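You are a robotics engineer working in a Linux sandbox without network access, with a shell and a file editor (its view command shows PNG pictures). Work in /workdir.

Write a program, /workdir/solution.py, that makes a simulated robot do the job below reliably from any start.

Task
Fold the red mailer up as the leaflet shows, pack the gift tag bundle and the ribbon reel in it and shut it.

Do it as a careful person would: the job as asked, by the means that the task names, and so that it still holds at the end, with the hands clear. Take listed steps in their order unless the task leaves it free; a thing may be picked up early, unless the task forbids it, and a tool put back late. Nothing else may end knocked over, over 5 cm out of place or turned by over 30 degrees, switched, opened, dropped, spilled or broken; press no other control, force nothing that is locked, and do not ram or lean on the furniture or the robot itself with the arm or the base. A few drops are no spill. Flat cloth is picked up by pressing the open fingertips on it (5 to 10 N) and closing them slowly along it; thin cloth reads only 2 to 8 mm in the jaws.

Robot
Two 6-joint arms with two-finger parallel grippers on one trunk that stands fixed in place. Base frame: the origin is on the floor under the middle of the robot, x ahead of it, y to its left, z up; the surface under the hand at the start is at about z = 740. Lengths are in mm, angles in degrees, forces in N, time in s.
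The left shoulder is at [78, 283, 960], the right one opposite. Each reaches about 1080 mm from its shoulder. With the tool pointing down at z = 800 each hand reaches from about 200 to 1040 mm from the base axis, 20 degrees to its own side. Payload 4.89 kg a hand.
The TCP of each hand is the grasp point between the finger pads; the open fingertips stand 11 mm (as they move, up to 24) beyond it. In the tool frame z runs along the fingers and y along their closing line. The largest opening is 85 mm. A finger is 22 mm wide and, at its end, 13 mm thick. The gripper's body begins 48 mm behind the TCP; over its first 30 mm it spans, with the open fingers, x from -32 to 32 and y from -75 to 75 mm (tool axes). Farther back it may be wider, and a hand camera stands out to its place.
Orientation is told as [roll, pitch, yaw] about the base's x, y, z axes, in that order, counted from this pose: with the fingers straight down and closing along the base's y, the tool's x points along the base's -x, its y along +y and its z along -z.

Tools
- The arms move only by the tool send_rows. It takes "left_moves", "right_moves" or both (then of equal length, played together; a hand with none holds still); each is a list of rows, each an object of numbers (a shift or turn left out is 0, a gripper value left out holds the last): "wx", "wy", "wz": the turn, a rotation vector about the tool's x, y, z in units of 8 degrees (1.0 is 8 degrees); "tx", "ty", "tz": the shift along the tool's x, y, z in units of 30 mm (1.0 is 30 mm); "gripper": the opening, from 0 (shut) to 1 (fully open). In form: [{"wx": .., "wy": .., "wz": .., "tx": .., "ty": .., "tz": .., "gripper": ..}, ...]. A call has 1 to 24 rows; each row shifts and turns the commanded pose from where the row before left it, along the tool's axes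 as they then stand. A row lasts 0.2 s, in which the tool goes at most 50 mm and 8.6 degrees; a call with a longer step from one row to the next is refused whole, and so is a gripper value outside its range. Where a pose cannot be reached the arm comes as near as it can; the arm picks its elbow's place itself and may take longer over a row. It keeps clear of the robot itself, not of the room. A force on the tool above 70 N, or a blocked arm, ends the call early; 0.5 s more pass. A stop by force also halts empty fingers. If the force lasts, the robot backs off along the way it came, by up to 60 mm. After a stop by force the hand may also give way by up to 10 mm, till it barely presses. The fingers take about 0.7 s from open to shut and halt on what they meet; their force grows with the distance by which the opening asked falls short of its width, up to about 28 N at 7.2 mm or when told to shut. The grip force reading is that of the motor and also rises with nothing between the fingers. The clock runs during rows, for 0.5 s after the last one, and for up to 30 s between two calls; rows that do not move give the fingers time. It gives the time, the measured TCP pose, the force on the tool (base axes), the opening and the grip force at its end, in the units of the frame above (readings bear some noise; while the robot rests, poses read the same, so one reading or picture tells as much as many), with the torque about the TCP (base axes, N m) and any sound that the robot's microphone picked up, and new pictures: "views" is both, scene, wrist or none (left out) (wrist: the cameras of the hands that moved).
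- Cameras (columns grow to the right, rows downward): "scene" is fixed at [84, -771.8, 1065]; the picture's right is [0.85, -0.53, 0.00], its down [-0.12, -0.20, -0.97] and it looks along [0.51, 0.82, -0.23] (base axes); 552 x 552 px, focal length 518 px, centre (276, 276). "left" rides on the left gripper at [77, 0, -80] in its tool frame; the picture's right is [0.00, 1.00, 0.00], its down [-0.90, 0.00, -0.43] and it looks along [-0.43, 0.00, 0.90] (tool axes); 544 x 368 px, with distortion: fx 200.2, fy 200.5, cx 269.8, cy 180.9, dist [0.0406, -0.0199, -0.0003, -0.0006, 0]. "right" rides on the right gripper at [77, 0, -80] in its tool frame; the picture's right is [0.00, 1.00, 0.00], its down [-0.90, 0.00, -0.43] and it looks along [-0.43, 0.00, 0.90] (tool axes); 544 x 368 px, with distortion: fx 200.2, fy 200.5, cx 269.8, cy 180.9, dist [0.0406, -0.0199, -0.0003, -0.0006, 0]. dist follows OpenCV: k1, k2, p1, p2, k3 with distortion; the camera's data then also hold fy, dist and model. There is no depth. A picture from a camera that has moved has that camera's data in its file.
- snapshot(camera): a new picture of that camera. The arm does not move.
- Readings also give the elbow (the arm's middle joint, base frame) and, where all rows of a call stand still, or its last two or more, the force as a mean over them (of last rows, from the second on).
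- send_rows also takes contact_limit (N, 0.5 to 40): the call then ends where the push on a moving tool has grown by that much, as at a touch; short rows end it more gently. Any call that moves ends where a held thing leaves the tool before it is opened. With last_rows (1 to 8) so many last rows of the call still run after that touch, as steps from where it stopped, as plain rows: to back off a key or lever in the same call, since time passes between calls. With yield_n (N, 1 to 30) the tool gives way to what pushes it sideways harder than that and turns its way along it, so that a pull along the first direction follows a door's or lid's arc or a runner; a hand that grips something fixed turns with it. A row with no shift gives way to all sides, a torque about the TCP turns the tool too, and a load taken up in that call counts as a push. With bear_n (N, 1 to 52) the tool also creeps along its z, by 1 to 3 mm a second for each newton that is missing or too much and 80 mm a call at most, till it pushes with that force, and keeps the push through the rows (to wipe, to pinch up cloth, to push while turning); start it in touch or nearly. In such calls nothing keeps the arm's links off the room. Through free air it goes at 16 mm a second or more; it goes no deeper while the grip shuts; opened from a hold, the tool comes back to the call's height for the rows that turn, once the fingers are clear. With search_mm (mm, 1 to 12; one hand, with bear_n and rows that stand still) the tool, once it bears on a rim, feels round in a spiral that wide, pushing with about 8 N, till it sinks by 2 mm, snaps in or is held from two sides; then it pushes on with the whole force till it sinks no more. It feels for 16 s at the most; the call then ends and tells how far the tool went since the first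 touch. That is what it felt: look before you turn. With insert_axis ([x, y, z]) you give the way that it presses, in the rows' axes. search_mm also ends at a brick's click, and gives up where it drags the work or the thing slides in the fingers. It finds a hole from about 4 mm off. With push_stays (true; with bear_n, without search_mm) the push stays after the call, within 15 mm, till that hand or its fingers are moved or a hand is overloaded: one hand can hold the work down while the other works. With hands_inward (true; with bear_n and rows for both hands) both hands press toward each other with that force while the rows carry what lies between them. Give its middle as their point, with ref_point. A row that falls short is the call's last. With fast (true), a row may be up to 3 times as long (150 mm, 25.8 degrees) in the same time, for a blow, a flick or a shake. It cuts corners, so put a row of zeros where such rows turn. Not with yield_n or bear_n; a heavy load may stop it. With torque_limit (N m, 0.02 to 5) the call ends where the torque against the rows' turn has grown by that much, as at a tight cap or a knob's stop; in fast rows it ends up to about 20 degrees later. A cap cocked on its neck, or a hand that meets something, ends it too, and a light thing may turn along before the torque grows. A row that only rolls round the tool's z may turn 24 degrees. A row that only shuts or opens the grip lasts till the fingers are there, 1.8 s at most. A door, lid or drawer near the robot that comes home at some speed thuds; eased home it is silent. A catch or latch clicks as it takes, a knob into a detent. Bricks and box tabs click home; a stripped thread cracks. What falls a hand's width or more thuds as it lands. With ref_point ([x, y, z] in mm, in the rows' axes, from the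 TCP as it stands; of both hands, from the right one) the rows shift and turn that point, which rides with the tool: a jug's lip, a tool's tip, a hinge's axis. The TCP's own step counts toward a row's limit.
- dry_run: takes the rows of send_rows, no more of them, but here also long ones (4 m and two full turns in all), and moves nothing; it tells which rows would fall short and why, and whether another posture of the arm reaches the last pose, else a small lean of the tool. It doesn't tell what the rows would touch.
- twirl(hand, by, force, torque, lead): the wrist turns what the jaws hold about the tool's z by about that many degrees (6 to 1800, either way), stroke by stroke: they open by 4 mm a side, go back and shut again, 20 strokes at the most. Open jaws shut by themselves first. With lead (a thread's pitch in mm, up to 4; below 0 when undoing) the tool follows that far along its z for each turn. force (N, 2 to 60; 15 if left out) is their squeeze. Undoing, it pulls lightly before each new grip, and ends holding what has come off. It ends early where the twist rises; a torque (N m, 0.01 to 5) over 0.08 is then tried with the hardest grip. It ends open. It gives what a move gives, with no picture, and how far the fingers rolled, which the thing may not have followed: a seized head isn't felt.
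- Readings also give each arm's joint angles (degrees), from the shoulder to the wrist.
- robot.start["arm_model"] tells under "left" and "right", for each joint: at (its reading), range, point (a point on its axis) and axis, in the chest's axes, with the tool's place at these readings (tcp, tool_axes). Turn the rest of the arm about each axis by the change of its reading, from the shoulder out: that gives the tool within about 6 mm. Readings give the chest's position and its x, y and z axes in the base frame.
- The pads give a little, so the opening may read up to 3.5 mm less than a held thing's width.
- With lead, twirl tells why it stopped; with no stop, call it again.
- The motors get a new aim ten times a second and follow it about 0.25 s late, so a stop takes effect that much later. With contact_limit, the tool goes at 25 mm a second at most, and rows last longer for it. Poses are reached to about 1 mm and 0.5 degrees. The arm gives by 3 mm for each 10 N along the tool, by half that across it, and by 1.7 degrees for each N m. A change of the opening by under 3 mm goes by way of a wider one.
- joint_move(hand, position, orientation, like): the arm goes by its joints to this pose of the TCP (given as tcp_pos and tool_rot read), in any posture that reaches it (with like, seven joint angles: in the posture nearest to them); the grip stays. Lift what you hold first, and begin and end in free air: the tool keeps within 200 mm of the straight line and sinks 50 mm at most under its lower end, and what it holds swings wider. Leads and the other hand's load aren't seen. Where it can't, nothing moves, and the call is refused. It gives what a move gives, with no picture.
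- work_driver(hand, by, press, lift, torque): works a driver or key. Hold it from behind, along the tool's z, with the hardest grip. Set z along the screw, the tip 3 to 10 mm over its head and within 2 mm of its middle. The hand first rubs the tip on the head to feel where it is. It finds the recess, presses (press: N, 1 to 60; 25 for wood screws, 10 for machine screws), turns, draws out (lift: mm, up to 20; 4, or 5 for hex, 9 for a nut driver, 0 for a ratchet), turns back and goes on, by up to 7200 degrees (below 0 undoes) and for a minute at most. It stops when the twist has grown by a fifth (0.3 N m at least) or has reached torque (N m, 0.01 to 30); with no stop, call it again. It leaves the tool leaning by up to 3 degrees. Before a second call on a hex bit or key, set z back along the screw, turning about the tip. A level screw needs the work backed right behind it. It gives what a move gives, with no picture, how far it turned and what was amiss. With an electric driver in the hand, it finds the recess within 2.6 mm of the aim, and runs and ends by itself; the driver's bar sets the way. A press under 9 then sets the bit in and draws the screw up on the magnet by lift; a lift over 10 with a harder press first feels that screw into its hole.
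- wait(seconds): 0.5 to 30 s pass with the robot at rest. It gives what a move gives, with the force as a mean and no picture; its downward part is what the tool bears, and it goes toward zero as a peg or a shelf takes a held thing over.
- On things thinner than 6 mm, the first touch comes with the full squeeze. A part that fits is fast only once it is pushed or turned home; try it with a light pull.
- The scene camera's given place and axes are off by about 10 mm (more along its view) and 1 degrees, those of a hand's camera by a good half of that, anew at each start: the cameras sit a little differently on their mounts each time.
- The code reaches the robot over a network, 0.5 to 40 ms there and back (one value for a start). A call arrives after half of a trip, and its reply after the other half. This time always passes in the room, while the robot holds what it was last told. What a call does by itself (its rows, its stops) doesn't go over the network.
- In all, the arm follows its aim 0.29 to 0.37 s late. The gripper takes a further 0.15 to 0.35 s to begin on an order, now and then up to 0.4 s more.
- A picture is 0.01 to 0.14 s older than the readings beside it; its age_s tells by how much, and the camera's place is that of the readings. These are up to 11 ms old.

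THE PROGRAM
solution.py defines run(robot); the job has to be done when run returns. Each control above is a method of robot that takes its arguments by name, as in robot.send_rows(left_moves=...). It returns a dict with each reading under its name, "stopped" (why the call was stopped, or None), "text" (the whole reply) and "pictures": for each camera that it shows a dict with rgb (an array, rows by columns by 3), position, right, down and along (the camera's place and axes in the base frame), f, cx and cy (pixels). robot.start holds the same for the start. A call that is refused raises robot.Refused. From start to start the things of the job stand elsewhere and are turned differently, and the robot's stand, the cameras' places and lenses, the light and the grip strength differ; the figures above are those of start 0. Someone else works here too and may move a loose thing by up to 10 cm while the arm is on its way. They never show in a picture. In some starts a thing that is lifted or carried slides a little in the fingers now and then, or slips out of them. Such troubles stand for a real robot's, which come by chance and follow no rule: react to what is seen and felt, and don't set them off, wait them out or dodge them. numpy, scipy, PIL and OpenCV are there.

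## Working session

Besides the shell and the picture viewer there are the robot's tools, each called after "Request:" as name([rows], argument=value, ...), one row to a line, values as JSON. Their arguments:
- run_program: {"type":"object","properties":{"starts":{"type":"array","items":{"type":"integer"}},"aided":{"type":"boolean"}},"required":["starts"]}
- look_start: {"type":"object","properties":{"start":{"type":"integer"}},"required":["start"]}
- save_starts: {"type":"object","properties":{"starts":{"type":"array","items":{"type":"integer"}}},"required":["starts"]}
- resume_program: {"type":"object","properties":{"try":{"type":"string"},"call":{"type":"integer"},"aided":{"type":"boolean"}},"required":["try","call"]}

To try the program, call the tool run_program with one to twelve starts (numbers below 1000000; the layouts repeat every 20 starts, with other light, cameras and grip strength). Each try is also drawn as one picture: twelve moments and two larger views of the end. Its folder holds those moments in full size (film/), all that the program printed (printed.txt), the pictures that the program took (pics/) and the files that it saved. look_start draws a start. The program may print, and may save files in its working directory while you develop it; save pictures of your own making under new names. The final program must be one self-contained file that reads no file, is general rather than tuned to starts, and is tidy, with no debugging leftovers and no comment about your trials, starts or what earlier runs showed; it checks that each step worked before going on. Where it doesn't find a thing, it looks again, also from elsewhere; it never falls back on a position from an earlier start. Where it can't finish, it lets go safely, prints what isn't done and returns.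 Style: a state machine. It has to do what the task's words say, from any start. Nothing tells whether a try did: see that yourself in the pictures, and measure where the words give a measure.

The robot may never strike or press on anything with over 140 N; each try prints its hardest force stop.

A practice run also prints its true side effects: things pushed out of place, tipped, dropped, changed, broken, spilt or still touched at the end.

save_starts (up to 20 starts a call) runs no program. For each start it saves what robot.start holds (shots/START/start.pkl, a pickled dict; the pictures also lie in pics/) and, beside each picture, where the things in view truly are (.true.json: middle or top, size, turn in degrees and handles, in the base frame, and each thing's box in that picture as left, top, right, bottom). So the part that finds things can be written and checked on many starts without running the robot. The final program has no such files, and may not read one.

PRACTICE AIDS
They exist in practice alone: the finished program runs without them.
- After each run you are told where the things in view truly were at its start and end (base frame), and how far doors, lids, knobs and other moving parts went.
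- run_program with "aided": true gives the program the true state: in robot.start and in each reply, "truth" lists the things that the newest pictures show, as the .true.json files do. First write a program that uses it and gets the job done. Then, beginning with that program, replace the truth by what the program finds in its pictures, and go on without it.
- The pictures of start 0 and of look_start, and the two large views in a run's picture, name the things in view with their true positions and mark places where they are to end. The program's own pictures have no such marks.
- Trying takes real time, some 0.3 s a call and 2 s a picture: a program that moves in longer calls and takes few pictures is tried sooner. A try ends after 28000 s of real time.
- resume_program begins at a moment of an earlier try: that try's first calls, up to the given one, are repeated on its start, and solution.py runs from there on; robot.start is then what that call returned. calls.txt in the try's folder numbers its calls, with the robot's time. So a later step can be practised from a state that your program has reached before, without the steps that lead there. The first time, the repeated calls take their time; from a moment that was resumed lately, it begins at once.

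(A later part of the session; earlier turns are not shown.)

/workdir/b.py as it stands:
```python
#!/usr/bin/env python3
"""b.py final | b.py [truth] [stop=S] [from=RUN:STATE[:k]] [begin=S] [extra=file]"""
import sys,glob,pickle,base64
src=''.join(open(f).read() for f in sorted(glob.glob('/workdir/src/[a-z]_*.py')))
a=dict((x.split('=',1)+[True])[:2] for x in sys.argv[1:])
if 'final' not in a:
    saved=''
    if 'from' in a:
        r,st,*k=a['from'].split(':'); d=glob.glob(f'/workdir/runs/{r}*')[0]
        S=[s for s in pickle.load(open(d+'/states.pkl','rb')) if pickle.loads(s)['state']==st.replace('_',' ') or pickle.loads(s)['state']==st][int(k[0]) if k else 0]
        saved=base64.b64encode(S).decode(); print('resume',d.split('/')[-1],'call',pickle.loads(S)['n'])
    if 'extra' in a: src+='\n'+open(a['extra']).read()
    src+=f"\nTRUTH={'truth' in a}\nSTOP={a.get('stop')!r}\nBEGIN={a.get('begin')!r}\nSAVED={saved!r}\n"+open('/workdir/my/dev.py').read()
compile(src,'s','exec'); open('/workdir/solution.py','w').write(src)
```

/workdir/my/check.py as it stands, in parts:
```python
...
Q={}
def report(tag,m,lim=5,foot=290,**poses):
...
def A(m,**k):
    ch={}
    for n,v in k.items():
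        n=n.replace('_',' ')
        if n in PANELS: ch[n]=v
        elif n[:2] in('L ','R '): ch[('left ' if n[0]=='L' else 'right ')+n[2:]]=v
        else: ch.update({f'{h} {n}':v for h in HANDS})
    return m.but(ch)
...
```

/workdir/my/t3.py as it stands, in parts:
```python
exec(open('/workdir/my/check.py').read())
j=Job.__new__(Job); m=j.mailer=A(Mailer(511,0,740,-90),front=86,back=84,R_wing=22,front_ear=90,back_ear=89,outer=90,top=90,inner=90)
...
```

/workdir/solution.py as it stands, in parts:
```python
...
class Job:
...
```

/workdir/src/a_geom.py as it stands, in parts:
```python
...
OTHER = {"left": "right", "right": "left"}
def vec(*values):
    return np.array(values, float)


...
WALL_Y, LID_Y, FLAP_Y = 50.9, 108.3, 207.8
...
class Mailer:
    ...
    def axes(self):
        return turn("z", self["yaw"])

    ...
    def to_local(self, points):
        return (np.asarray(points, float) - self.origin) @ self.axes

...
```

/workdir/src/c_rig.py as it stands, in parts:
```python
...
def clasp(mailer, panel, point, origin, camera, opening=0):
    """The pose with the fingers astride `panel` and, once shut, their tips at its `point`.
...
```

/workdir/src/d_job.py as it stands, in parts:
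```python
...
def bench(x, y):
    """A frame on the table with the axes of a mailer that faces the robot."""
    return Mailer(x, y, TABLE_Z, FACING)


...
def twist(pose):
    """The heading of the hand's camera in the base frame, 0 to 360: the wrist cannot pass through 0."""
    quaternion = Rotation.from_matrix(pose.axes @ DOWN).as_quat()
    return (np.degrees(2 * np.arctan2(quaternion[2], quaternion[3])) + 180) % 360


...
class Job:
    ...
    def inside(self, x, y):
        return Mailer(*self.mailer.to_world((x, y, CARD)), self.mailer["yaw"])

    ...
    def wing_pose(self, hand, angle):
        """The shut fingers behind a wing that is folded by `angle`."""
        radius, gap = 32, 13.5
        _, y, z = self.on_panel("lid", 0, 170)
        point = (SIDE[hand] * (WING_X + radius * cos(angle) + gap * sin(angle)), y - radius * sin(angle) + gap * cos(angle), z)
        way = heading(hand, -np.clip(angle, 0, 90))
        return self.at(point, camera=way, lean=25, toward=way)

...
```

```bash
cd /workdir && cat src/d_job.py
```

```text
# ------------------------------------------------------------------------------------------------ the job
TABLE_Z = 740.0
FACING = -90  # the mailer's yaw with its front wall toward the robot
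WALL = LID_Y - WALL_Y
FIRST = "survey"
Item = namedtuple("Item", "width length height hold lean")
ITEMS = {"reel": Item(52, 52, 18, 0, 12), "bundle": Item(44, 80, 16, -18, 0)}


def bench(x, y):
    """A frame on the table with the axes of a mailer that faces the robot."""
    return Mailer(x, y, TABLE_Z, FACING)


def heading(hand, degrees):
    """A heading that is given for the right side, mirrored for the left."""
    return degrees if hand == "right" else 180 - degrees


def twist(pose):
    """The heading of the hand's camera in the base frame, 0 to 360: the wrist cannot pass through 0."""
    quaternion = Rotation.from_matrix(pose.axes @ DOWN).as_quat()
    return (np.degrees(2 * np.arctan2(quaternion[2], quaternion[3])) + 180) % 360


def halfway(a, b):
    upright = turn("z", (twist(a) + twist(b)) / 2 + 180) @ DOWN
    half = Rotation.from_matrix(a.axes.T @ b.axes).as_rotvec() / 2
    axes = upright if abs(twist(a) - twist(b)) > 120 else a.axes @ cv2.Rodrigues(half)[0]
    return Pose((a.position + b.position) / 2, axes, b.opening)


class Job:
    def __init__(self, robot):
        self.arms = Arms(robot)
        self.mounts = {hand: np.zeros(6) for hand in HANDS}
        self.mailer = None
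        self.edge = 435
        self.items = {}

    def step(self, state):
        return getattr(self, state)()

    # ---- getting about
    def ceiling(self):
        return max(outline[:, 2].max() for outline in self.mailer.outlines().values()) + 35

    def travel(self, goals, **options):
        """Leads each hand through the free air above the mailer to its goal, or along its list of them."""
        paths = {}
        for hand, goal in goals.items():
            self.arms.ease_off(hand)
            goal = [goal] if isinstance(goal, Pose) else goal
            up, over = (raised(pose, max(0, self.ceiling() - tip_of(pose)[2])) for pose in (self.arms.aim[hand], goal[0]))
            paths[hand] = [up, halfway(up, over), over, *goal]
        self.arms.go(paths, hold=2, **options)
        for hand in goals:
            self.arms.sync(hand)

    def at(self, point, **options):
        return hand_pose(self.mailer, point, **options)

    def crease(self, x, y, turned):
        """A frame at a point of the flat blank, turned so that the panel to be folded lies along its -Y."""
        return Mailer(*self.mailer.to_world((x, y, 0)), self.mailer["yaw"] + turned)

    # ---- looking
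    def views(self, hands=HANDS):
        return [View(hand, self.arms.picture(hand), self.mounts[hand]) for hand in hands]

    def locate(self, views, creases=()):
        spread = {"x": 8, "y": 8, "yaw": 3, **{name: 15 for name in creases}}
        self.mailer, count = fit_mailer(views, self.mailer, spread)
        return count

    def inspect(self, expected):
        """Looks at the mailer from both sides; `expected` tells how its creases should have changed."""
        self.mailer = self.mailer.but(expected)
        frame = bench(*self.mailer.origin[:2])
        height = max(130, self.ceiling() - TABLE_Z)
        self.travel({hand: hand_pose(frame, (125 * s, 10, height), heading(hand, -50), 10, heading(hand, -50), WIDEST)
                     for hand, s in SIDE.items()})
        self.locate(self.views(), creases=[name for name in expected if name in PANELS])

    def survey(self):
        frame = bench(570, 0)
        self.arms.go({hand: hand_pose(frame, (190 * s, 0, 330), lean=8, toward=90, opening=WIDEST)
                      for hand, s in SIDE.items()}, hold=2)
        views = self.views()
        self.mailer = find_blank(views, TABLE_Z)
        frame = bench(*self.mailer.to_world((0, 50, 0))[:2])
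        for x, y, camera, lean in ((125, -10, -90, 10), (110, -20, -10, 0)):
            self.arms.go({hand: hand_pose(frame, (x * s, y, 160), heading(hand, camera), lean, 90, WIDEST)
                          for hand, s in SIDE.items()}, hold=2)
            views += self.views()
        self.mailer, count = fit_mailer(views, self.mailer, {"x": 20, "y": 20, "yaw": 5}, self.mounts,
                                        (20, 14, 10, 7, 5, 4, 3, 3))
        return "clear_bench"

    # ---- the two things to pack
    def find_item(self, name):
        t = self.arms.robot.T[{"bundle": "gift tag bundle", "reel": "ribbon reel"}[name]]
        return Mailer(*t["centre"][:2], TABLE_Z, t["yaw"] - 90 if name == "bundle" else FACING)

    def pick(self, hand, name):
        item, kind = self.find_item(name), ITEMS[name]
        if name == "bundle" and abs(wrap(item["yaw"] - FACING)) > 90:
            item = item.but({"yaw": item["yaw"] + 180})
        self.travel({hand: self.grasp(item, name, WIDEST)})
        self.arms.grip(hand, kind.width - 10)
        self.arms.go({hand: raised(self.arms.aim[hand], 50)})

    @staticmethod
    def grasp(item, name, opening):
        """The hand on an item that lies in the middle of the frame `item`, with its length along Y."""
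        kind = ITEMS[name]
        pose = hand_pose(item, (0, kind.hold, 4 + PAD_X * sin(kind.lean)), lean=kind.lean, toward=-90, opening=kind.width)
        return pose._replace(opening=opening)

    def set_down(self, hand, name, spot):
        goal = self.grasp(spot, name, self.arms.aim[hand].opening)
        self.travel({hand: raised(goal, 5)})
        self.arms.feel(hand, vec(0, 0, -8), limit=3)
        self.arms.grip(hand, ITEMS[name].width + 7)
        self.arms.go({hand: raised(self.arms.aim[hand], 80)})

    def clear_bench(self):
        for name, hand, y in (("bundle", "left", 330), ("reel", "right", -310)):
            self.pick(hand, name)
            self.set_down(hand, name, bench(self.edge + 70, y))
        return "fold_front"

    # ---- folding
    def pry(self, hand, frame, length, until=40):
        """Lifts the flat panel along the -Y of `frame` by pressing on its edge and swinging that up."""
        def at(radius, angle, floor=0):
            return hand_pose(frame, (0, -radius * cos(angle), radius * sin(angle) + floor), offset=(-PAD_X, 0))

        self.arms.go({hand: at(length + 5, 0, 4)}, hold=2)
        self.arms.feel(hand, vec(0, 0, -6))
        floor = frame.to_local(self.arms.tip(hand))[2] + 0.2
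        for depth in (2, 4, 6):
            self.arms.go({hand: at(length - depth, 0, floor)}, step=3, hold=2)
            push = -self.arms.force(hand) @ frame.axes[:, 1]
            if push > 3:
                break
        else:
            raise Trouble("no edge was felt")
        edge = -frame.to_local(self.arms.tip(hand))[1] - PAD_X + 0.1 * push
        self.arms.go({hand: at(edge + 4, 0, floor)}, hold=2)
        self.arms.sync(hand)
        angles = [0, 0, 0, 3, 8, 14, *range(20, until, 7), until]
        path = [at(edge, 0, floor), *(at(edge - 3, angle, floor) for angle in angles)]
        self.arms.go({hand: [*path, at(edge + 6, until - 12), at(edge + 6, 15)]})

    def rising(self, frame, length, start, until):
        """The flat of the fingers following the edge of a panel that has been pried up."""
        return [hand_pose(frame, (0, -(length - 0.5) * cos(a), max(3, length * sin(a) - 16)), offset=(-PAD_X, 0))
                for a in np.linspace(start, until, int((until - start) / 7) + 2)]

    def fold_front(self):
        m = self.mailer
        worker = "left" if sin(m["yaw"] - 90) > 0 else "right"
        holder = OTHER[worker]
        side = "right" if m.to_local(vec(60, -420 * SIDE[holder], TABLE_Z))[0] > 0 else "left"
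        s, way = SIDE[side], heading(side, 45)
        self.travel({holder: self.at((35 * s, 42, 5), camera=way, lean=30, toward=way, offset=(PAD_X, 0)),
                     worker: hand_pose(self.crease(-20 * s, -WALL_Y, 0), (0, -WALL - 16, 45))})
        self.arms.press(holder, 30)
        self.locate(self.views())
        frame = self.crease(-20 * s, -WALL_Y, 0)
        self.pry(worker, frame, WALL)
        path = [hand_pose(frame, (0, y, z), offset=(-PAD_X, 0)) for y, z in ((-62, 3), (0, 35), (15, 32), (27, 26), (34, 23))]
        self.arms.go({worker: [path[0], *self.rising(frame, WALL, 8, 65), *path[1:]]}, step=10)
        self.arms.wait(12)
        self.arms.go({worker: [hand_pose(frame, (0, y, z), offset=(-PAD_X, 0)) for y, z in ((15, 38), (-25, 45))]}, step=15)
        self.inspect({"front": 80})
        if self.mailer["front"] < 60:
            raise Trouble("the front wall does not stand")
        return "place"

    def place(self):
        m = self.mailer
        start = (m["yaw"] - FACING + 180) % 360 - 180
        hand = "left" if m.to_world((0, -WALL_Y, 0))[1] > 0 else "right"

        def pinch(mailer, opening):
            return clasp(mailer, "front", (0, -WALL_Y - 22), -90, 1 if start < 0 else -1, opening)

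        self.travel({OTHER[hand]: self.rest(OTHER[hand])})
        self.travel({hand: pinch(m, 40)})
        self.arms.grip(hand, 0)
        goal = vec(self.edge + 80, 0)
        shares = np.linspace(0, 1, 12)
        path = [pinch(m.but({"x": m["x"] + t * (goal[0] - m["x"]), "y": m["y"] + t * (goal[1] - m["y"]),
                             "yaw": FACING + (1 - t) * start}), 0) for t in shares]
        self.arms.go({hand: path}, step=20, spin=5)
        self.arms.grip(hand, 40)
        self.inspect({"x": goal[0], "y": goal[1], "yaw": FACING, "front": m["front"]})
        return "raise_wing"

    def rest(self, hand):
        return hand_pose(bench(self.edge + 80, 0), (330 * SIDE[hand], 0, 180), opening=WIDEST)

    def raise_wing(self):
        self.travel({"left": self.at((-10, 165, 5), camera=180, lean=15, toward=180, offset=(PAD_X, 0)),
                     "right": hand_pose(self.crease(WING_X, 168, 90), (0, -65, 45))})
        self.arms.press("left", 30)
        self.locate(self.views())
        frame = self.crease(WING_X, 168, 90)
        self.pry("right", frame, WING_EDGE_X - WING_X)
        path = self.rising(frame, WING_EDGE_X - WING_X, 8, 64)
        self.arms.go({"right": [shifted(path[0], -5 * frame.axes[:, 1]), *path, *path[::-2]]}, step=10)
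        self.inspect({"right wing": 28})
        return "raise_lid"

    def behind_lid(self, x, radius, angle):
        """The right hand reaching in from the side, with the flat of its fingers on the outside of the lid."""
        point = (x, WALL_Y + radius * cos(angle), radius * sin(angle))
        return self.at(point, camera=180 + min(angle, 90), lean=57, toward=0, offset=(PAD_X, 0))

    def raise_lid(self):
        def by_wing(angle, radius=31, opening=0):
            mailer = self.mailer.but({"back": angle, "lid": 0, "right wing": 52})
            return clasp(mailer, "right wing", (WING_X + radius, 163), 22, -1, opening)

        self.travel({"left": self.on_side_flap("left"),
                     "right": by_wing(0, 75, 46)})
        self.arms.press("left", 30)
        self.locate(self.views(), creases=["right wing"])
        self.arms.go({"right": by_wing(0, opening=46)}, step=15, hold=2)
        self.arms.grip("right", 0)
        self.arms.go({"right": [by_wing(angle) for angle in range(0, 81, 5)]}, hold=2)
        self.views()
        self.arms.go({"right": [by_wing(angle) for angle in range(75, 39, -5)]})
        self.arms.grip("right", 30)
        self.arms.go({"right": [by_wing(40, 75, 30), self.behind_lid(150, 105, 22)]})
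        self.mailer = self.mailer.but({"back": 40})
        return "fold_back"

    def fold_back(self):
        self.locate(self.views(), creases=["right wing", "back", "lid"])
        path = [self.behind_lid(66, np.interp(angle, (60, 100), (105, 78)), angle) for angle in (*range(22, 140, 10), 146)]
        self.arms.go({"right": path}, step=12)
        self.arms.wait(25)
        path = [self.behind_lid(66, 78, angle) for angle in (125, 105, 85, 65)] + [self.behind_lid(160, 78, 65)]
        self.arms.go({"right": path}, step=20)
        self.mailer = self.mailer.but({"back": 87, "lid": 2})
        frame = self.crease(15, -WALL_Y, 0)
        path = [hand_pose(frame, (0, y, z), offset=(-PAD_X, 0)) for y, z in ((-35, 35), (0, 35), (15, 32), (27, 26), (34, 23))]
        self.travel({"right": path[0]})
        self.arms.go({"right": path}, step=10)
        self.arms.wait(20)
        self.arms.go({"right": [hand_pose(frame, (0, y, z), offset=(-PAD_X, 0)) for y, z in ((15, 38), (-25, 45))]}, step=15)
        self.inspect({"front": 86, "back": 87, "lid": 2, "right wing": 22})
        return "fold_ears"

    def on_side_flap(self, hand):
        way = heading(hand, 0)
        return self.at((170 * SIDE[hand], 0, 5), camera=way, lean=15, toward=way, opening=60, offset=(PAD_X, 0))

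    def ear_pose(self, hand, end, angle):
        """The shut fingers behind an ear that is folded by `angle`. At the back they lean away from the lid."""
        def over(angles, values):
            return np.interp(angle, angles, values)

        radius, gap = 30 if end == "front" else over((40, 100), (33, 28)), 13.5
        x = SIDE[hand] * (EAR_X + radius * cos(angle) + gap * sin(angle))
        y = WALL_Y - radius * sin(angle) + gap * cos(angle)
        if end == "front":
            return self.at((x, -y, 31), lean=15, toward=-90)
        way = heading(hand, -min(angle, 90))
        return self.at((x, y, over((20, 60), (12, 19))), camera=way, lean=over((40, 100), (42, 26)), toward=way)

    def hold_front(self, hand):
        """Takes the front wall near the hand's own end, which keeps both it and the mailer in place."""
        s = SIDE[hand]
        pose = clasp(self.mailer.but({"front": 86}), "front", (40 * s, -WALL_Y - 30), -90 + 28 * s, s, 35)
        self.travel({hand: [backed(pose, 50), pose]})
        self.arms.grip(hand, 0)

    def let_go(self, hand, opening=35, distance=50):
        self.arms.grip(hand, opening)
        self.arms.go({hand: backed(self.arms.aim[hand], distance)})

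    def fold_ear(self, hand, end):
        s = SIDE[hand]
        start = shifted(self.ear_pose(hand, end, 0), self.mailer.axes @ vec(0, 22 if end == "back" else -18, 0))
        self.travel({hand: [shifted(start, self.mailer.axes @ vec(40 * s, 0, 10)), start]})
        self.arms.go({hand: [self.ear_pose(hand, end, angle) for angle in range(0, 161, 10)]}, step=10)
        self.arms.wait(6)
        path = [self.ear_pose(hand, end, angle) for angle in (140, 115, 90, 70)]
        self.arms.go({hand: [*path, backed(path[-1], 60)]}, step=20)

    def fold_ears(self):
        for hand in ("right", "left"):
            self.hold_front(OTHER[hand])
            for end in ("back", "front"):
                self.fold_ear(hand, end)
            self.let_go(OTHER[hand])
            self.inspect({f"{hand} {end} ear": 88 for end in ("back", "front")} | {"front": 85, "back": 83})
        return "roll_side"

    def astride(self, hand, x, z, lean, opening):
        """The fingers across a side wall, with the tip of the outer pad at (`x`, `z`)."""
        s = SIDE[hand]
        return self.at((s * x, -4, z), lean=lean, toward=heading(hand, 0), opening=opening, offset=(0, -s * opening / 2))

    def crease_inner(self, hand):
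        s, hinge = SIDE[hand], (TOP_X + INNER_X) / 2
        length = EDGE_X - hinge
        self.travel({hand: hand_pose(self.crease(s * hinge, -30, 90 * s), (0, -length - 16, 45))})
        self.locate(self.views())
        frame = self.crease(s * hinge, -30, 90 * s)
        self.pry(hand, frame, length)
        path = self.rising(frame, length, 8, 65)
        over = [hand_pose(frame, (0, y, z), offset=(-PAD_X, 0)) for y, z in ((0, 35), (15, 32), (27, 26), (34, 19), (38, 7))]
        self.arms.go({hand: [shifted(path[0], -5 * frame.axes[:, 1]), *path, *over]}, step=10, hold=8)
        self.arms.go({hand: [over[1], hand_pose(frame, (0, -20, 45), offset=(-PAD_X, 0)), hand_pose(frame, (0, -30, 75))]}, step=20)

    def lift_outer(self, hand):
        s = SIDE[hand]

        def pinch(angle, opening=0):
            mailer = self.mailer.but({f"{hand} outer": angle, f"{hand} top": 5, f"{hand} inner": 90 - 0.45 * angle})
            return clasp(mailer, f"{hand} inner", (s * (INNER_X + 25), -12), heading(hand, 0), -s, opening)

        self.arms.go({hand: [backed(pinch(0, 36), 50), pinch(0, 36)]}, hold=2)
        self.arms.grip(hand, 0)
        self.arms.go({hand: [pinch(angle) for angle in (*range(5, 61, 5), *range(50, 24, -5))]})
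        self.let_go(hand, 30, 45)

    def turn_side_in(self, hand):
        """Raises the outer wall with the outer pad, then brings the inner wall down with the other finger."""
        path = [self.astride(hand, SIDE_X + 48 * cos(a) + sin(a), 48 * sin(a) - cos(a), 38, WIDEST) for a in range(20, 91, 10)]
        self.arms.go({hand: [self.astride(hand, 175, 70, 38, WIDEST), self.astride(hand, 165, 10, 38, WIDEST)]})
        self.arms.go({hand: path}, step=10)
        self.arms.go({hand: self.astride(hand, SIDE_X + 1, 48, 38, 50)}, step=5, hold=3)
        stages = (48, 20, 46), (48, 8, 42), (44, 0, 38), (36, 0, 32), (30, 0, 24), (27, 0, 17), (26, 0, 10)
        self.arms.go({hand: [self.astride(hand, SIDE_X + 1, *stage) for stage in stages]}, step=3, spin=5, hold=3)

    def click_tab(self, hand):
        """Presses on the wall's top with the palm, between loose fingers, till the tab clicks into its slot."""
        def along(y, z, lean):
            return self.at((EAR_X * SIDE[hand], y, z), lean=lean, toward=-90, opening=10)

        self.arms.go({hand: [along(-4, 26, 0), along(32, 26, 45), along(32, 21, 45)]}, spin=5, hold=2)
        self.arms.grip(OTHER[hand], 35)
        self.arms.go({hand: self.arms.aim[hand]._replace(opening=5)}, hold=6)
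        for _ in range(12):
            self.arms.go({hand: raised(self.arms.aim[hand], -5 if self.arms.force(hand)[2] < 18 else -2.5)}, step=2.5, hold=3)
            clicked = "click" in self.arms.reading["text"]
            if clicked or self.arms.force(hand)[2] > 50:
                break
        self.arms.go({hand: along(32, 20, 45)._replace(opening=5)}, step=5)
        self.arms.grip(hand, 26)
        self.arms.go({hand: backed(self.arms.aim[hand], 70), OTHER[hand]: backed(self.arms.aim[OTHER[hand]], 50)})
        return clicked

    def roll_side(self):
        hand = "left" if self.mailer["right outer"] > 60 else "right"
        self.hold_front(OTHER[hand])
        self.crease_inner(hand)
        self.lift_outer(hand)
        self.turn_side_in(hand)
        self.click_tab(hand)
        self.inspect({f"{hand} {panel}": 90 for panel in ("outer", "top", "inner")})
        return "roll_side" if hand == "right" else "pack"

    # ---- packing
    def inside(self, x, y):
        return Mailer(*self.mailer.to_world((x, y, CARD)), self.mailer["yaw"])

    def pack(self):
        self.travel({"left": self.rest("left")})
        self.pick("right", "reel")
        self.set_down("right", "reel", self.inside(10, 20))
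        self.arms.grip("right", 0)
        path = [self.at((x, 20, z), lean=12, toward=-90) for x, z in ((-36, 70), (-36, 7), (2.5, 7), (-5, 7), (-5, 90))]
        self.arms.go({"right": path}, step=12)
        self.travel({"right": self.rest("right")})
        self.pick("left", "bundle")
        self.set_down("left", "bundle", self.inside(-17, 7))
        self.inspect({})
        return "fold_wings"

    # ---- shutting
    def on_panel(self, panel, x, y):
        """Where a point of the flat blank now is, in the mailer's frame."""
        R, t = self.mailer.frames()[panel]
        return self.mailer.to_local(R @ vec(x, y, CARD / 2) + t)

    def wing_pose(self, hand, angle):
        """The shut fingers behind a wing that is folded by `angle`."""
        radius, gap = 32, 13.5
        _, y, z = self.on_panel("lid", 0, 170)
        point = (SIDE[hand] * (WING_X + radius * cos(angle) + gap * sin(angle)), y - radius * sin(angle) + gap * cos(angle), z)
        way = heading(hand, -np.clip(angle, 0, 90))
        return self.at(point, camera=way, lean=25, toward=way)

    def hold_lid(self, hand):
        s = SIDE[hand]
        pose = clasp(self.mailer, "lid", (38 * s, FLAP_Y - 12), 90 - 35 * s, -s, 50)
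        self.travel({hand: [backed(pose, 70), pose]})
        self.arms.grip(hand, 0)

    def fold_wings(self):
        for hand in ("right", "left"):
            self.travel({hand: self.rest(hand)})
            self.hold_lid(OTHER[hand])
            start = shifted(self.wing_pose(hand, 0), self.mailer.axes @ vec(0, 15, 0))
            self.travel({hand: [shifted(start, self.mailer.axes @ vec(40 * SIDE[hand], 0, 10)), start]})
            self.arms.go({hand: [self.wing_pose(hand, angle) for angle in range(0, 161, 10)]}, step=10)
            self.arms.wait(6)
            path = [self.wing_pose(hand, angle) for angle in (140, 115, 90, 70)]
            self.arms.go({hand: [*path, backed(path[-1], 60)]}, step=20)
            self.let_go(OTHER[hand], 40, 70)
            self.inspect({f"{hand} wing": 90, "lid": 0, "back": 84})
        return "crease_flap"

    def hold_box(self, hand):
        """Presses on the top of a side wall, clear of the lid's way."""
        way = heading(hand, 0)
        self.travel({hand: self.at(((SIDE_X + 0.8) * SIDE[hand], 0, 63), camera=way, lean=25, toward=way, opening=55, offset=(-6, 0))})
        self.arms.press(hand, 22)

    def crease_flap(self):
        def pinch(share, opening=0):
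            mailer = self.mailer.but({"lid": self.mailer["lid"] - 22 * share, "flap": 92 * share})
            return clasp(mailer, "flap", (0, FLAP_Y + 14), 90, -1, opening)

        self.hold_box("left")
        self.travel({"right": [backed(pinch(0, 50), 50), pinch(0, 50)]})
        self.arms.grip("right", 0)
        self.arms.go({"right": [pinch(share) for share in np.linspace(0, 1, 13)]}, spin=5)
        self.arms.wait(4)
        self.arms.go({"right": [pinch(share) for share in np.linspace(1, 0.55, 6)]}, spin=5)
        self.let_go("right", 30, 50)
        self.mailer = self.mailer.but({"flap": 50, "lid": -4})
        return "tuck_flap"

    def tuck_flap(self):
        def on_flap(lid, flap, back):
            mailer = self.mailer.but({"back": back, "lid": lid, "flap": flap})
            R, t = mailer.frames()["flap"]
            point = mailer.to_local(R @ vec(-10, FLAP_Y + 28, 0) + t)
            return self.at(point, lean=20, toward=-90, opening=30, offset=(-PAD_X, 0))

        stages = [(-20, 50, 84), (-4, 50, 84), (5, 62, 88), (20, 68, 90), (35, 73, 90), (45, 80, 90), (50, 92, 90),
                  (53, 104, 90), (58, 108, 90), (64, 108, 90), (70, 106, 90), (73, 104, 90)]
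        path = [on_flap(*stage) for stage in stages]
        self.travel({"right": raised(path[1], 15)})
        for pose in path[1:]:
            self.arms.go({"right": pose}, step=8, hold=3)
        self.arms.go({"right": shifted(path[-1], self.mailer.axes @ vec(0, -25, 8))}, hold=3)
        self.mailer = self.mailer.but({"back": 88, "lid": 73, "flap": 100})
        return "press_lid"

    def press_lid(self):
        path = [self.at((0, -25, z), opening=60) for z in (110, 62)]
        self.travel({"right": path[0]})
        self.arms.go({"right": path[1]}, step=6, hold=2)
        self.arms.feel("right", vec(0, 0, -8), limit=6)
        self.arms.wait(20)
        self.arms.go({"right": path[0]}, step=6, hold=2)
        self.inspect({"back": 88, "lid": 90, "flap": 90})
        self.arms.wait(20)
        return None
```

```bash
cd /workdir && cat my/dev.py && cat my/check.py && cat my/mod.py && ls my runs
```

```text
# ================================================================= dev harness
import base64, pickle, sys, time as _time
np.set_printoptions(precision=1, suppress=True, linewidth=220)


def _ab(n):
    return ''.join(w[0] for w in n.split()).upper() if ' ' in n else n


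_NAMES = {'front wall': 'front', 'back wall': 'back', 'lid': 'lid', 'tuck flap': 'flap'}
for _h in HANDS:
    _NAMES.update({f'{_h} front ear': f'{_h} front ear', f'{_h} back ear': f'{_h} back ear', f'{_h} outer wall': f'{_h} outer',
                   f'{_h} wall top': f'{_h} top', f'{_h} inner wall': f'{_h} inner', f'{_h} lid wing': f'{_h} wing'})


class Proxy:
    def __init__(s, robot, n=0):
        s.r, s.start, s.Refused, s.n = robot, robot.start, robot.Refused, n
        s.T, s.ang, s.shown, s.m, s.job, s.fresh = {}, {}, {}, None, None, set()
        s.take(robot.start)

    def take(s, rd):
        s.fresh = set()
        for t in rd.get('truth') or []:
            n = t['name'].replace('red mailer ', '')
            s.T[n] = t
            s.fresh.add(n)
            if n in _NAMES: s.ang[_NAMES[n]] = t['now']
        if 'red mailer' in s.T:
            t = s.T['red mailer']
            x, y, yaw = *t['centre'][:2], t['yaw']
            A, B = [(0, 0)], [t['centre'][:2]]
            for n, p in (('front wall', (0, -WALL_Y)), ('back wall', (0, WALL_Y)), ('left outer wall', (-SIDE_X, 0)), ('right outer wall', (SIDE_X, 0))):
                if n in s.fresh: A.append(p); B.append(s.T[n]['pivot'][:2])
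            R = turn('z', yaw)[:2, :2]
            x, y = (np.array(B) - np.array(A) @ R.T).mean(0)
            f = Mailer(x, y, TABLE_Z, yaw)
            for part, key, y0, z0 in (('lid', 'back', WALL_Y, .8), ('left back ear', 'back', WALL_Y, .8), ('right back ear', 'back', WALL_Y, .8), ('left front ear', 'front', -WALL_Y, .8), ('right front ear', 'front', -WALL_Y, .8)):
                if part in s.fresh and key + ' wall' not in s.fresh:
                    ax = vec(*s.T[part]['axis']) @ f.axes
                    q = f.to_local(s.T[part]['pivot'])
                    if part == 'lid': s.ang[key] = np.degrees(np.arctan2(q[2] - z0, q[1] - y0))
                    else:
                        ax = ax * (1 if 'left' in part else -1)
                        s.ang[key] = np.degrees(np.arctan2(ax[2] * np.sign(y0), ax[1]))
                    s.fresh.add(key + ' wall')
            s.m = f.but(s.ang)

    def news(s):
        o = ''
        for k, v in s.ang.items():
            if abs(v - s.shown.get(k, 0)) > 1.5: o += f' {_ab(k)}={v:.0f}'; s.shown[k] = v
        for n, k in (('red mailer', 'M'), ('gift tag bundle', 'BUN'), ('ribbon reel', 'REEL')):
            if n in s.T:
                t = s.T[n]; v = np.array([*t['centre'], t['yaw'], t['tilt']])
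                if np.abs(v - s.shown.get(k, 0)).max() > 1.1: o += f" {k}{v.astype(int).tolist()}"; s.shown[k] = v
        return o

    def __getattr__(s, name):
        def call(**k):
            rd = getattr(s.r, name)(**k)
            if name == 'dry_run': return rd
            s.n += 1; s.take(rd)
            f = sys._getframe(1); who = []
            while f and len(who) < 9:
                if f.f_code.co_name not in ('move', 'go', 'call', '<listcomp>', '<dictcomp>', 'run', 'picture', 'step', '<module>', '<lambda>'): who.append(f.f_code.co_name)
                if f.f_code.co_name in ('run', 'step'): break
                f = f.f_back
            m = s.m or (s.job and s.job.mailer) or bench(0, 0)
            o = f"#{s.n} {rd.get('time', 0):.0f}s {'<'.join(who[:2])}"
            for h in HANDS:
                if name == 'wait' or f'{h}_moves' in k:
                    ax = Rotation.from_euler('xyz', rd[f'{h}_tool_rot'], degrees=True).as_matrix() @ DOWN
                    tip = m.to_local(tip_of(Pose(vec(*rd[f'{h}_tcp_pos']), ax, rd[f'{h}_opening'])))
                    F = vec(*rd.get(f'{h}_mean force', rd[f'{h}_force'])) @ m.axes
                    o += f" {h[0].upper()}({tip[0]:.0f},{tip[1]:.0f},{tip[2]:.1f})o{rd[f'{h}_opening']:.0f}"
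                    if np.linalg.norm(F) > 1.3: o += f" F({F[0]:.1f},{F[1]:.1f},{F[2]:.1f})"
            if rd.get('stopped'): o += ' STOP' + ('' if 'changed by as much' in rd['stopped'] else ':' + rd['stopped'][:110])
            for l in rd['text'].split('\n'):
                if any(w in l for w in ('sound', 'short', 'heard', 'click')) and 'stopped' not in l: o += ' [' + l[:140] + ']'
            news = s.news()
            if name != 'snapshot' or news: print(o + news)
            return rd
        return call


def diff(job):
    m, t = job.mailer, job.arms.robot.m
    if t is None: return f"est {m.origin} {m['yaw']:.1f} " + ' '.join(f'{_ab(k)}={m[k]:.0f}' for k in list(PANELS)[1:] if abs(m[k]) > 3)
    d = t.to_local(m.origin)
    return f"err({d[0]:.1f},{d[1]:.1f},{wrap(m['yaw'] - t['yaw']):.1f}) " + ' '.join(
        f'{_ab(k)}:{m[k]:.0f}/{t[k]:.0f}' for k in list(PANELS)[1:] if abs(m[k] - t[k]) > 4)


_locate = Job.locate


def locate(self, *a, **k):
    p = self.arms.robot
    before = self.mailer
    t0 = _time.process_time()
    try:
        r = _locate(self, *a, **k)
    except Trouble as e:
        if not TRUTH: raise
        print('   locate failed', e); r = None
    print(f'   locate #{p.n} {r} {_time.process_time() - t0:.1f}s', diff(self))
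    LOG.append(dict(n=p.n, before=before.state, after=self.mailer.state, truth=p.m and p.m.state, fresh=set(p.fresh), mounts=dict(self.mounts), kw=k,
                    views=[(v.hand, {a: b for a, b in v.picture.items()}) for v in a[0]]))
    if TRUTH and p.m: self.mailer = p.m.but({k: self.mailer[k] for n, k in _NAMES.items() if n not in p.fresh})
    return r


Job.locate = locate
LOG = []


def run(robot):
    saved = pickle.loads(base64.b64decode(SAVED)) if SAVED else None
    p = Proxy(robot, saved['n'] if saved else 0)
    job = p.job = Job(p)
    state = FIRST
    if saved:
        job.__dict__.update(saved['job']); job.mailer = job.mailer and Mailer(0, 0, 0, 0).but(job.mailer)
        job.arms.aim = {h: Pose(*v) for h, v in saved['aim'].items()}
        job.arms.pressing = {h for h in HANDS if job.arms.force(h)[2] > 8}
        p.ang = {**saved['ang'], **p.ang}; p.T = {**saved['T'], **p.T}; p.take(robot.start); p.news(); state = saved['state']
    state = BEGIN or state
    states = []
    try:
        while state:
            d = {k: v for k, v in job.__dict__.items() if k != 'arms'}
            d['mailer'] = d['mailer'] and d['mailer'].state
            states.append(pickle.dumps(dict(n=p.n, state=state, job=d, aim={h: tuple(v) for h, v in job.arms.aim.items()}, ang=dict(p.ang), T=dict(p.T))))
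            print(f'== {state} at call {p.n}')
            if state == STOP: break
            state = job.step(state)
    finally:
        pickle.dump(states, open('states.pkl', 'wb'))
        pickle.dump(LOG, open('log.pkl', 'wb'))
        if p.m: print('TRUE', ' '.join(f'{_ab(k)}={v:.0f}' for k, v in p.ang.items() if abs(v) > 1))
exec(open('/workdir/my/mod.py').read())
import pickle
AM=pickle.load(open('/workdir/shots/17/start.pkl','rb'))['arm_model']
J=[0,1,3,4,5,6]
def fk(h,q):
    m=AM[h]; R,t=np.eye(3),np.zeros(3); out=[]
    for k,j in enumerate(J):
        p=np.array(m['point'][j])+[0,0,960]; F=turn(m['axis'][j],q[k]-m['at'][j]+1e-12)
        R,t=R@F,t+R@(p-F@p); out.append((R,t))
    return R@(np.array(m['tcp'])+[0,0,960])+t,R@np.array(m['tool_axes']),out
def ik(h,pose,q=None):
    q=np.array([AM[h]['at'][j] for j in J]) if q is None else q.copy()
    for i in range(60):
        p,R,fr=fk(h,q); e=np.r_[pose.position-p,Rotation.from_matrix(pose.axes@R.T).as_rotvec()*300]
        if np.linalg.norm(e)<.2: break
        Jm=np.zeros((6,6))
        for k,j in enumerate(J):
            a=fr[k][0]@np.array(AM[h]['axis'][j]); o=fr[k][0]@(np.array(AM[h]['point'][j])+[0,0,960])+fr[k][1]
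            Jm[:,k]=np.r_[np.cross(a,p-o),a*300]
        d=np.degrees(Jm.T@np.linalg.solve(Jm@Jm.T+100*np.eye(6),e)); q+=d*min(1,12/np.abs(d).max())
    return q,np.linalg.norm(e)
def margin(h,q): 
    r=np.array([AM[h]['range'][j] for j in J]); return np.minimum(q-r[:,0],r[:,1]-q).min()
def capsules(h,q):
    fr=fk(h,q)[2]; P=np.array(AM[h]['point'])+[0,0,960]; s=1 if h=='left' else -1; Y=vec(0,s,0)
    C=[('upper',1,P[1],P[3]-131*Y,56),('elbow',1,P[3]-170*Y,P[3],56),('fore',2,P[3],P[4],45),('w1',3,P[4]+15*Y,P[5]+30*Y,42),('w2',4,P[5]-vec(18,0,0),P[5]+vec(60,0,0),42),('w3',4,P[6]+vec(0,0,118),P[6]+vec(0,0,20),42)]
    return [(n,fr[k][0]@a+fr[k][1],fr[k][0]@b+fr[k][1],r) for n,k,a,b,r in C]
def boxes(o):
    h=o/2; tz=tip_length(o); B=[]
    for s in(1,-1):
        B+=[('pad',(-11,11),(s*h,s*(h+6.5)),(tz-37.5,tz)),('back',(-7.5,7.5),(s*(h+6.5),s*(h+12.5)),(tz-39,tz-5.5)),
            ('lobe',(-13.5,13.5),(s*(h+5),s*(h+30)),(tz-55,tz-34)),('knuckle',(-19.5,19.5),(s*(h*.8+3),s*(h+18)),(tz-62,tz-42)),
            ('link',(-13.5,13.5),(s*45,s*(65+o*.12)),(-93,-48+o*.2))]
    B+=[('palm',(-20,20),(-40,40),(-60,-44)),('body',(-32,32),(-60,60),(-90,-55)),('cyl',(-38,38),(-38,38),(-150,-85)),('box',(-50,-30),(-20,20),(-115,-70)),('cam',(65,98),(-18,18),(-112,-73))]
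    return [(n,np.array([sorted(x),sorted(y),sorted(z)])) for n,x,y,z in B]
def box_pts(b,d=6):
    g=[np.linspace(a,c,max(2,int((c-a)/d)+1)) for a,c in b]; return np.stack(np.meshgrid(*g),-1).reshape(-1,3)
def box_dist(P,b):
    q=np.abs(P-b.mean(1))-(b[:,1]-b[:,0])/2
    return np.linalg.norm(np.maximum(q,0),axis=-1)+np.minimum(q.max(-1),0)
PP={}
for n,(_,_,_,o) in PANELS.items():
    o=np.array(o,np.float32); lo,hi=o.min(0),o.max(0)
    G=[(x,y) for x in np.arange(lo[0],hi[0],2.5) for y in np.arange(lo[1],hi[1],2.5) if cv2.pointPolygonTest(o,(float(x),float(y)),False)>0]
    G+=[tuple(p) for a,b in zip(o,np.roll(o,-1,0)) for p in np.linspace(a,b,int(np.linalg.norm(b-a)/1.5)+2)]
    PP[n]=np.c_[np.array(G),np.full(len(G),.8)]
def ab(n): return n if ' ' not in n else n[0].upper()+n[n.index(' '):].replace(' ','_')
def near(pose,m,lim=6):
    out={}; B=boxes(pose.opening)
    for n,(R,t) in m.frames().items():
        P=(PP[n]@R.T+t-pose.position)@pose.axes
        if np.linalg.norm(P,axis=1).min()>175: continue
        for k,b in B:
            d=box_dist(P,b).min()-.8
            if d<lim: out[k+':'+ab(n)]=min(d,out.get(k+':'+ab(n),99))
    for k,b in B:
        d=(box_pts(b,1e3)@pose.axes.T+pose.position)[:,2].min()-m['z']
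        if d<lim: out[k+':table']=min(d,out.get(k+':table',99))
    return out
def cloud(h,pose,q):
    P=[np.c_[box_pts(b,12)@pose.axes.T+pose.position,np.zeros(len(box_pts(b,12)))] for k,b in boxes(pose.opening)]; N=sum([[k]*len(p) for (k,b),p in zip(boxes(pose.opening),P)],[])
    for n,a,b,r in capsules(h,q): P.append(np.c_[np.linspace(a,b,10),np.full(10,r)]); N+=[n]*10
    return np.vstack(P),N
from scipy.spatial.distance import cdist
def arm_gap(c1,c2):
    D=cdist(c1[0][:,:3],c2[0][:,:3])-c1[0][:,3:]-c2[0][:,3]; i,j=np.unravel_index(D.argmin(),D.shape); return D[i,j],c1[1][i]+'/'+c2[1][j]
def leaf_gap(c,foot):
    P=c[0]; dx=P[:,0]-foot; dz=P[:,2]-740; t=np.clip(dx*.589+dz*.808,0,328); d=np.hypot(dx-t*.589,dz-t*.808)*np.where((dx*.808-dz*.589>0)&(t<328),-1,1)-P[:,3]; return d.min(),c[1][d.argmin()]
Q={}
def report(tag,m,lim=5,foot=290,**poses):
    o=f'{tag}:'; C={}
    for h,p in poses.items():
        q,e=ik(h,p,Q.get(h)); Q[h]=q; C[h]=cloud(h,p,q); n=near(p,m,lim)
        o+=f' [{h[0].upper()} '+' '.join(f'{k}={v:.0f}' for k,v in sorted(n.items(),key=lambda a:a[1])[:6])
        if e>1 or margin(h,q)<12 or min(abs(q[4]),180-abs(q[4]))<25: o+=f' IK e{e:.0f} q{np.round(q).astype(int).tolist()}'
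        g=leaf_gap(C[h],m['x']+foot); low=(C[h][0][:,2]-C[h][0][:,3])[-60:].min()-740
        if g[0]<30: o+=f' leaf:{g[1]}={g[0]:.0f}'
        if low<70: o+=f' armlow={low:.0f}'
        o+=']'
    if len(C)==2:
        g=arm_gap(*C.values())
        if g[0]<45: o+=f' ARMS {g[1]}={g[0]:.0f}'
    print(o)
def draw(m,poses,dirs=((-90,0),(0,0),(-90,90)),s=1.3,c=(0,20,70),size=520):
    ims=[]
    for az,el in dirs:
        n=m.axes@vec(cos(az)*cos(el),sin(az)*cos(el),sin(el)); r=m.axes@vec(-sin(az),cos(az),0); u=np.cross(n,r); o=m.to_world(c); F=[]
        for k,P in m.outlines().items(): F.append((P,(225,90,80)))
        for h,p in poses.items():
            for k,b in boxes(p.opening):
                P=box_pts(b,1e3)@p.axes.T+p.position
                for f in((0,1,3,2),(4,5,7,6),(0,1,5,4),(2,3,7,6),(0,2,6,4),(1,3,7,5)): F.append((P[list(f)],(120,140,200) if h=='left' else (120,190,140)))
        im=np.full((size,size,3),255,np.uint8)
        for P,col in sorted(F,key=lambda f:(f[0]@n).mean()):
            q=np.round(np.c_[(P-o)@r,-(P-o)@u]*s+size/2).astype(np.int32); ov=im.copy(); cv2.fillPoly(ov,[q],col); im=cv2.addWeighted(ov,.55,im,.45,0); cv2.polylines(im,[q],True,(0,0,0),1)
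        ims.append(im)
    return ims
def A(m,**k):
    ch={}
    for n,v in k.items():
        n=n.replace('_',' ')
        if n in PANELS: ch[n]=v
        elif n[:2] in('L ','R '): ch[('left ' if n[0]=='L' else 'right ')+n[2:]]=v
        else: ch.update({f'{h} {n}':v for h in HANDS})
    return m.but(ch)
def pushed(pose,m,name,start,stop=180):
    "least angle >= start of the panel at which it is clear of the hand"
    B=boxes(pose.opening)
    for a in np.arange(start,stop,1.):
        R,t=m.but({name:a}).frames()[name]; P=(PP[name]@R.T+t-pose.position)@pose.axes
        d=[(box_dist(P,b).min(),k,box_dist(P,b).argmin()) for k,b in B]
        if min(d)[0]>.6: return a,min(d)[1],m.to_local(PP[name][min(d)[2]]@R.T+t).round()
    return stop,'',None
import glob,os,sys,json
import numpy as np
from PIL import Image
np.set_printoptions(precision=2,suppress=True,linewidth=200)
exec(compile(''.join(open(f).read() for f in sorted(glob.glob('/workdir/src/[a-d]_*.py'))),'src','exec'))
def pic(base):
    base=base[:-4] if base.endswith('.png') else base
    c=json.load(open(base+'.json')); c['rgb']=np.array(Image.open(base+'.png').convert('RGB')); return c
def view(f,mounts=None):
    h='left' if 'left' in os.path.basename(f) else 'right'
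    return View(h,pic(f),np.array(mounts[h]) if mounts else np.zeros(6))
def overlay(v,m,s=2):
    im=cv2.resize(v.rgb.astype(np.uint8),None,fx=s,fy=s,interpolation=cv2.INTER_CUBIC)
    p,ok=v.project(edges(m)[0])
    for q in p[ok]: cv2.circle(im,tuple(np.round((q+.5)*s-.5).astype(int).tolist()),1,(0,255,255),-1)
    return im
def save(ims,cols=2,f='/workdir/my/a.png'):
    ims=list(ims); H=max(i.shape[0] for i in ims); W=max(i.shape[1] for i in ims)
    ims=[np.pad(i,((0,H-i.shape[0]),(0,W-i.shape[1]),(0,0))) for i in ims]
    while len(ims)%cols: ims.append(ims[0]*0)
    Image.fromarray(np.vstack([np.hstack(ims[i:i+cols]) for i in range(0,len(ims),cols)])).save(f)
my:
a.png
b.png
bundle.pkl
bundle.py
c.png
cam.py
check.py
dev.py
e1.py
e2.py
layouts.py
lib.py
list_truth.py
mean.png
mod.py
mont.py
scenes0.png
scenes1.png
t1.py
t2.py
t3.py
x.py

runs:
002_start15
003_start17
004_start17
005_start17
006_start17
007_start17
008_start17
009_start17
010_start17
011_start17
012_start20
012_start21
012_start22
012_start23
012_start24
012_start25
012_start26
012_start27
012_start28
012_start29
013_start17
014_start17
015_start17
016_start17
017_start17
018_start17
019_start17
020_start17
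021_start17
022_start17
023_start17
024_start17
025_start17
026_start17
027_start17
028_start17
029_start17
030_start17
031_start17
032_start17
033_start17
034_start17
035_start17
036_start17
037_start17
```

View /workdir/start0/pics/000_scene.png

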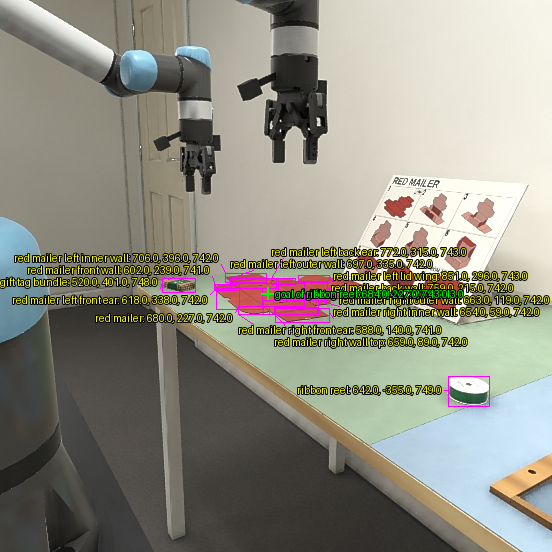

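```bash
cd /workdir && cat > my/x.py <<'E'
exec(open('/workdir/my/check.py').read())
j=Job.__new__(Job)
m0=A(bench(520,0),front=86,back=84,front_ear=90,back_ear=90,outer=90,top=90,inner=90,R_wing=22)
j.mailer=m0
for s,h in ((-1,'left'),(1,'right')):
  for cam in (s,-s):
    pose = clasp(m0, "lid", (38 * s, FLAP_Y - 12), 90 - 35 * s, cam, 0)
    print(h,cam,'camera at',m0.to_local(pose.position+pose.axes@vec(77,0,-80)),twist(pose))
    Q.clear()
    for a in (0,60,120,160):
        mm=A(m0,**{('R' if s<0 else 'L')+'_wing':a})
        report(f'{h} {cam} {a}',mm,5,290,**{h:pose,OTHER[h]:j.wing_pose(OTHER[h],a)})
E
python3 my/x.py
```

```text
left -1 camera at [-34.75  79.59 273.8 ] 271.8933511387469
left -1 0: [L pad:flap=-1 pad:lid=-1 knuckle:flap=2 lobe:flap=4] [R back:R_wing=-2 pad:R_wing=4]
left -1 60: [L pad:flap=-1 pad:lid=-1 knuckle:flap=2 lobe:flap=4] [R back:R_wing=-1]
left -1 120: [L pad:flap=-1 pad:lid=-1 knuckle:flap=2 lobe:flap=4] [R back:R_wing=0 pad:R_wing=2]
left -1 160: [L pad:flap=-1 pad:lid=-1 knuckle:flap=2 lobe:flap=4] [R pad:R_wing=2 back:R_wing=5] ARMS lobe/link=35
left 1 camera at [-160.9    70.36  185.95] 91.89335113874684
left 1 0: [L pad:flap=-1 pad:lid=-1 knuckle:flap=2 lobe:flap=4] [R back:R_wing=-2 pad:R_wing=4]
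left 1 60: [L pad:flap=-1 pad:lid=-1 knuckle:flap=2 lobe:flap=4] [R back:R_wing=-1]
left 1 120: [L pad:flap=-1 pad:lid=-1 knuckle:flap=2 lobe:flap=4] [R back:R_wing=0 pad:R_wing=2]
left 1 160: [L pad:flap=-1 pad:lid=-1 knuckle:flap=2 lobe:flap=4] [R pad:R_wing=2 back:R_wing=5] ARMS lobe/link=35
right 1 camera at [ 34.75  79.59 273.8 ] 88.10664886125318
right 1 0: [R pad:flap=-1 pad:lid=-1 knuckle:flap=2 lobe:flap=4] [L back:L_wing=-2 pad:L_wing=4]
right 1 60: [R pad:flap=-1 pad:lid=-1 knuckle:flap=2 lobe:flap=4] [L back:L_wing=-1]
right 1 120: [R pad:flap=-1 pad:lid=-1 knuckle:flap=2 lobe:flap=4] [L back:L_wing=1 pad:L_wing=2]
right 1 160: [R pad:flap=-1 pad:lid=-1 knuckle:flap=2 lobe:flap=4] [L pad:L_wing=2] ARMS lobe/link=35
right -1 camera at [160.9   70.36 185.95] 268.1066488612532
right -1 0: [R pad:flap=-1 pad:lid=-1 knuckle:flap=2 lobe:flap=4] [L back:L_wing=-2 pad:L_wing=4]
right -1 60: [R pad:flap=-1 pad:lid=-1 knuckle:flap=2 lobe:flap=4] [L back:L_wing=-1]
right -1 120: [R pad:flap=-1 pad:lid=-1 knuckle:flap=2 lobe:flap=4] [L back:L_wing=1 pad:L_wing=2]
right -1 160: [R pad:flap=-1 pad:lid=-1 knuckle:flap=2 lobe:flap=4] [L pad:L_wing=2] ARMS lobe/link=35
```

```bash
cd /workdir && python3 - <<'E'
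s=open('src/d_job.py').read()
s=s.replace('90 - 35 * s, -s, 50)','90 - 35 * s, s, 50)').replace('self.inside(10, 20)','self.inside(6, 20)').replace('((-36, 70), (-36, 7), (2.5, 7), (-5, 7), (-5, 90))','((-38, 70), (-38, 7), (2.5, 7), (-5, 7), (-5, 90))').replace('self.inside(-17, 7)','self.inside(-15, 7)')
s=s.replace('(70, 106, 90), (73, 104, 90)]','(70, 106, 90)]').replace('vec(-10, FLAP_Y + 28, 0)','vec(8, FLAP_Y + 28, 0)')
open('src/d_job.py','w').write(s)
E
./b.py truth from=037:pack stop=crease_flap
```

```text
resume 037_start17 call 192
```

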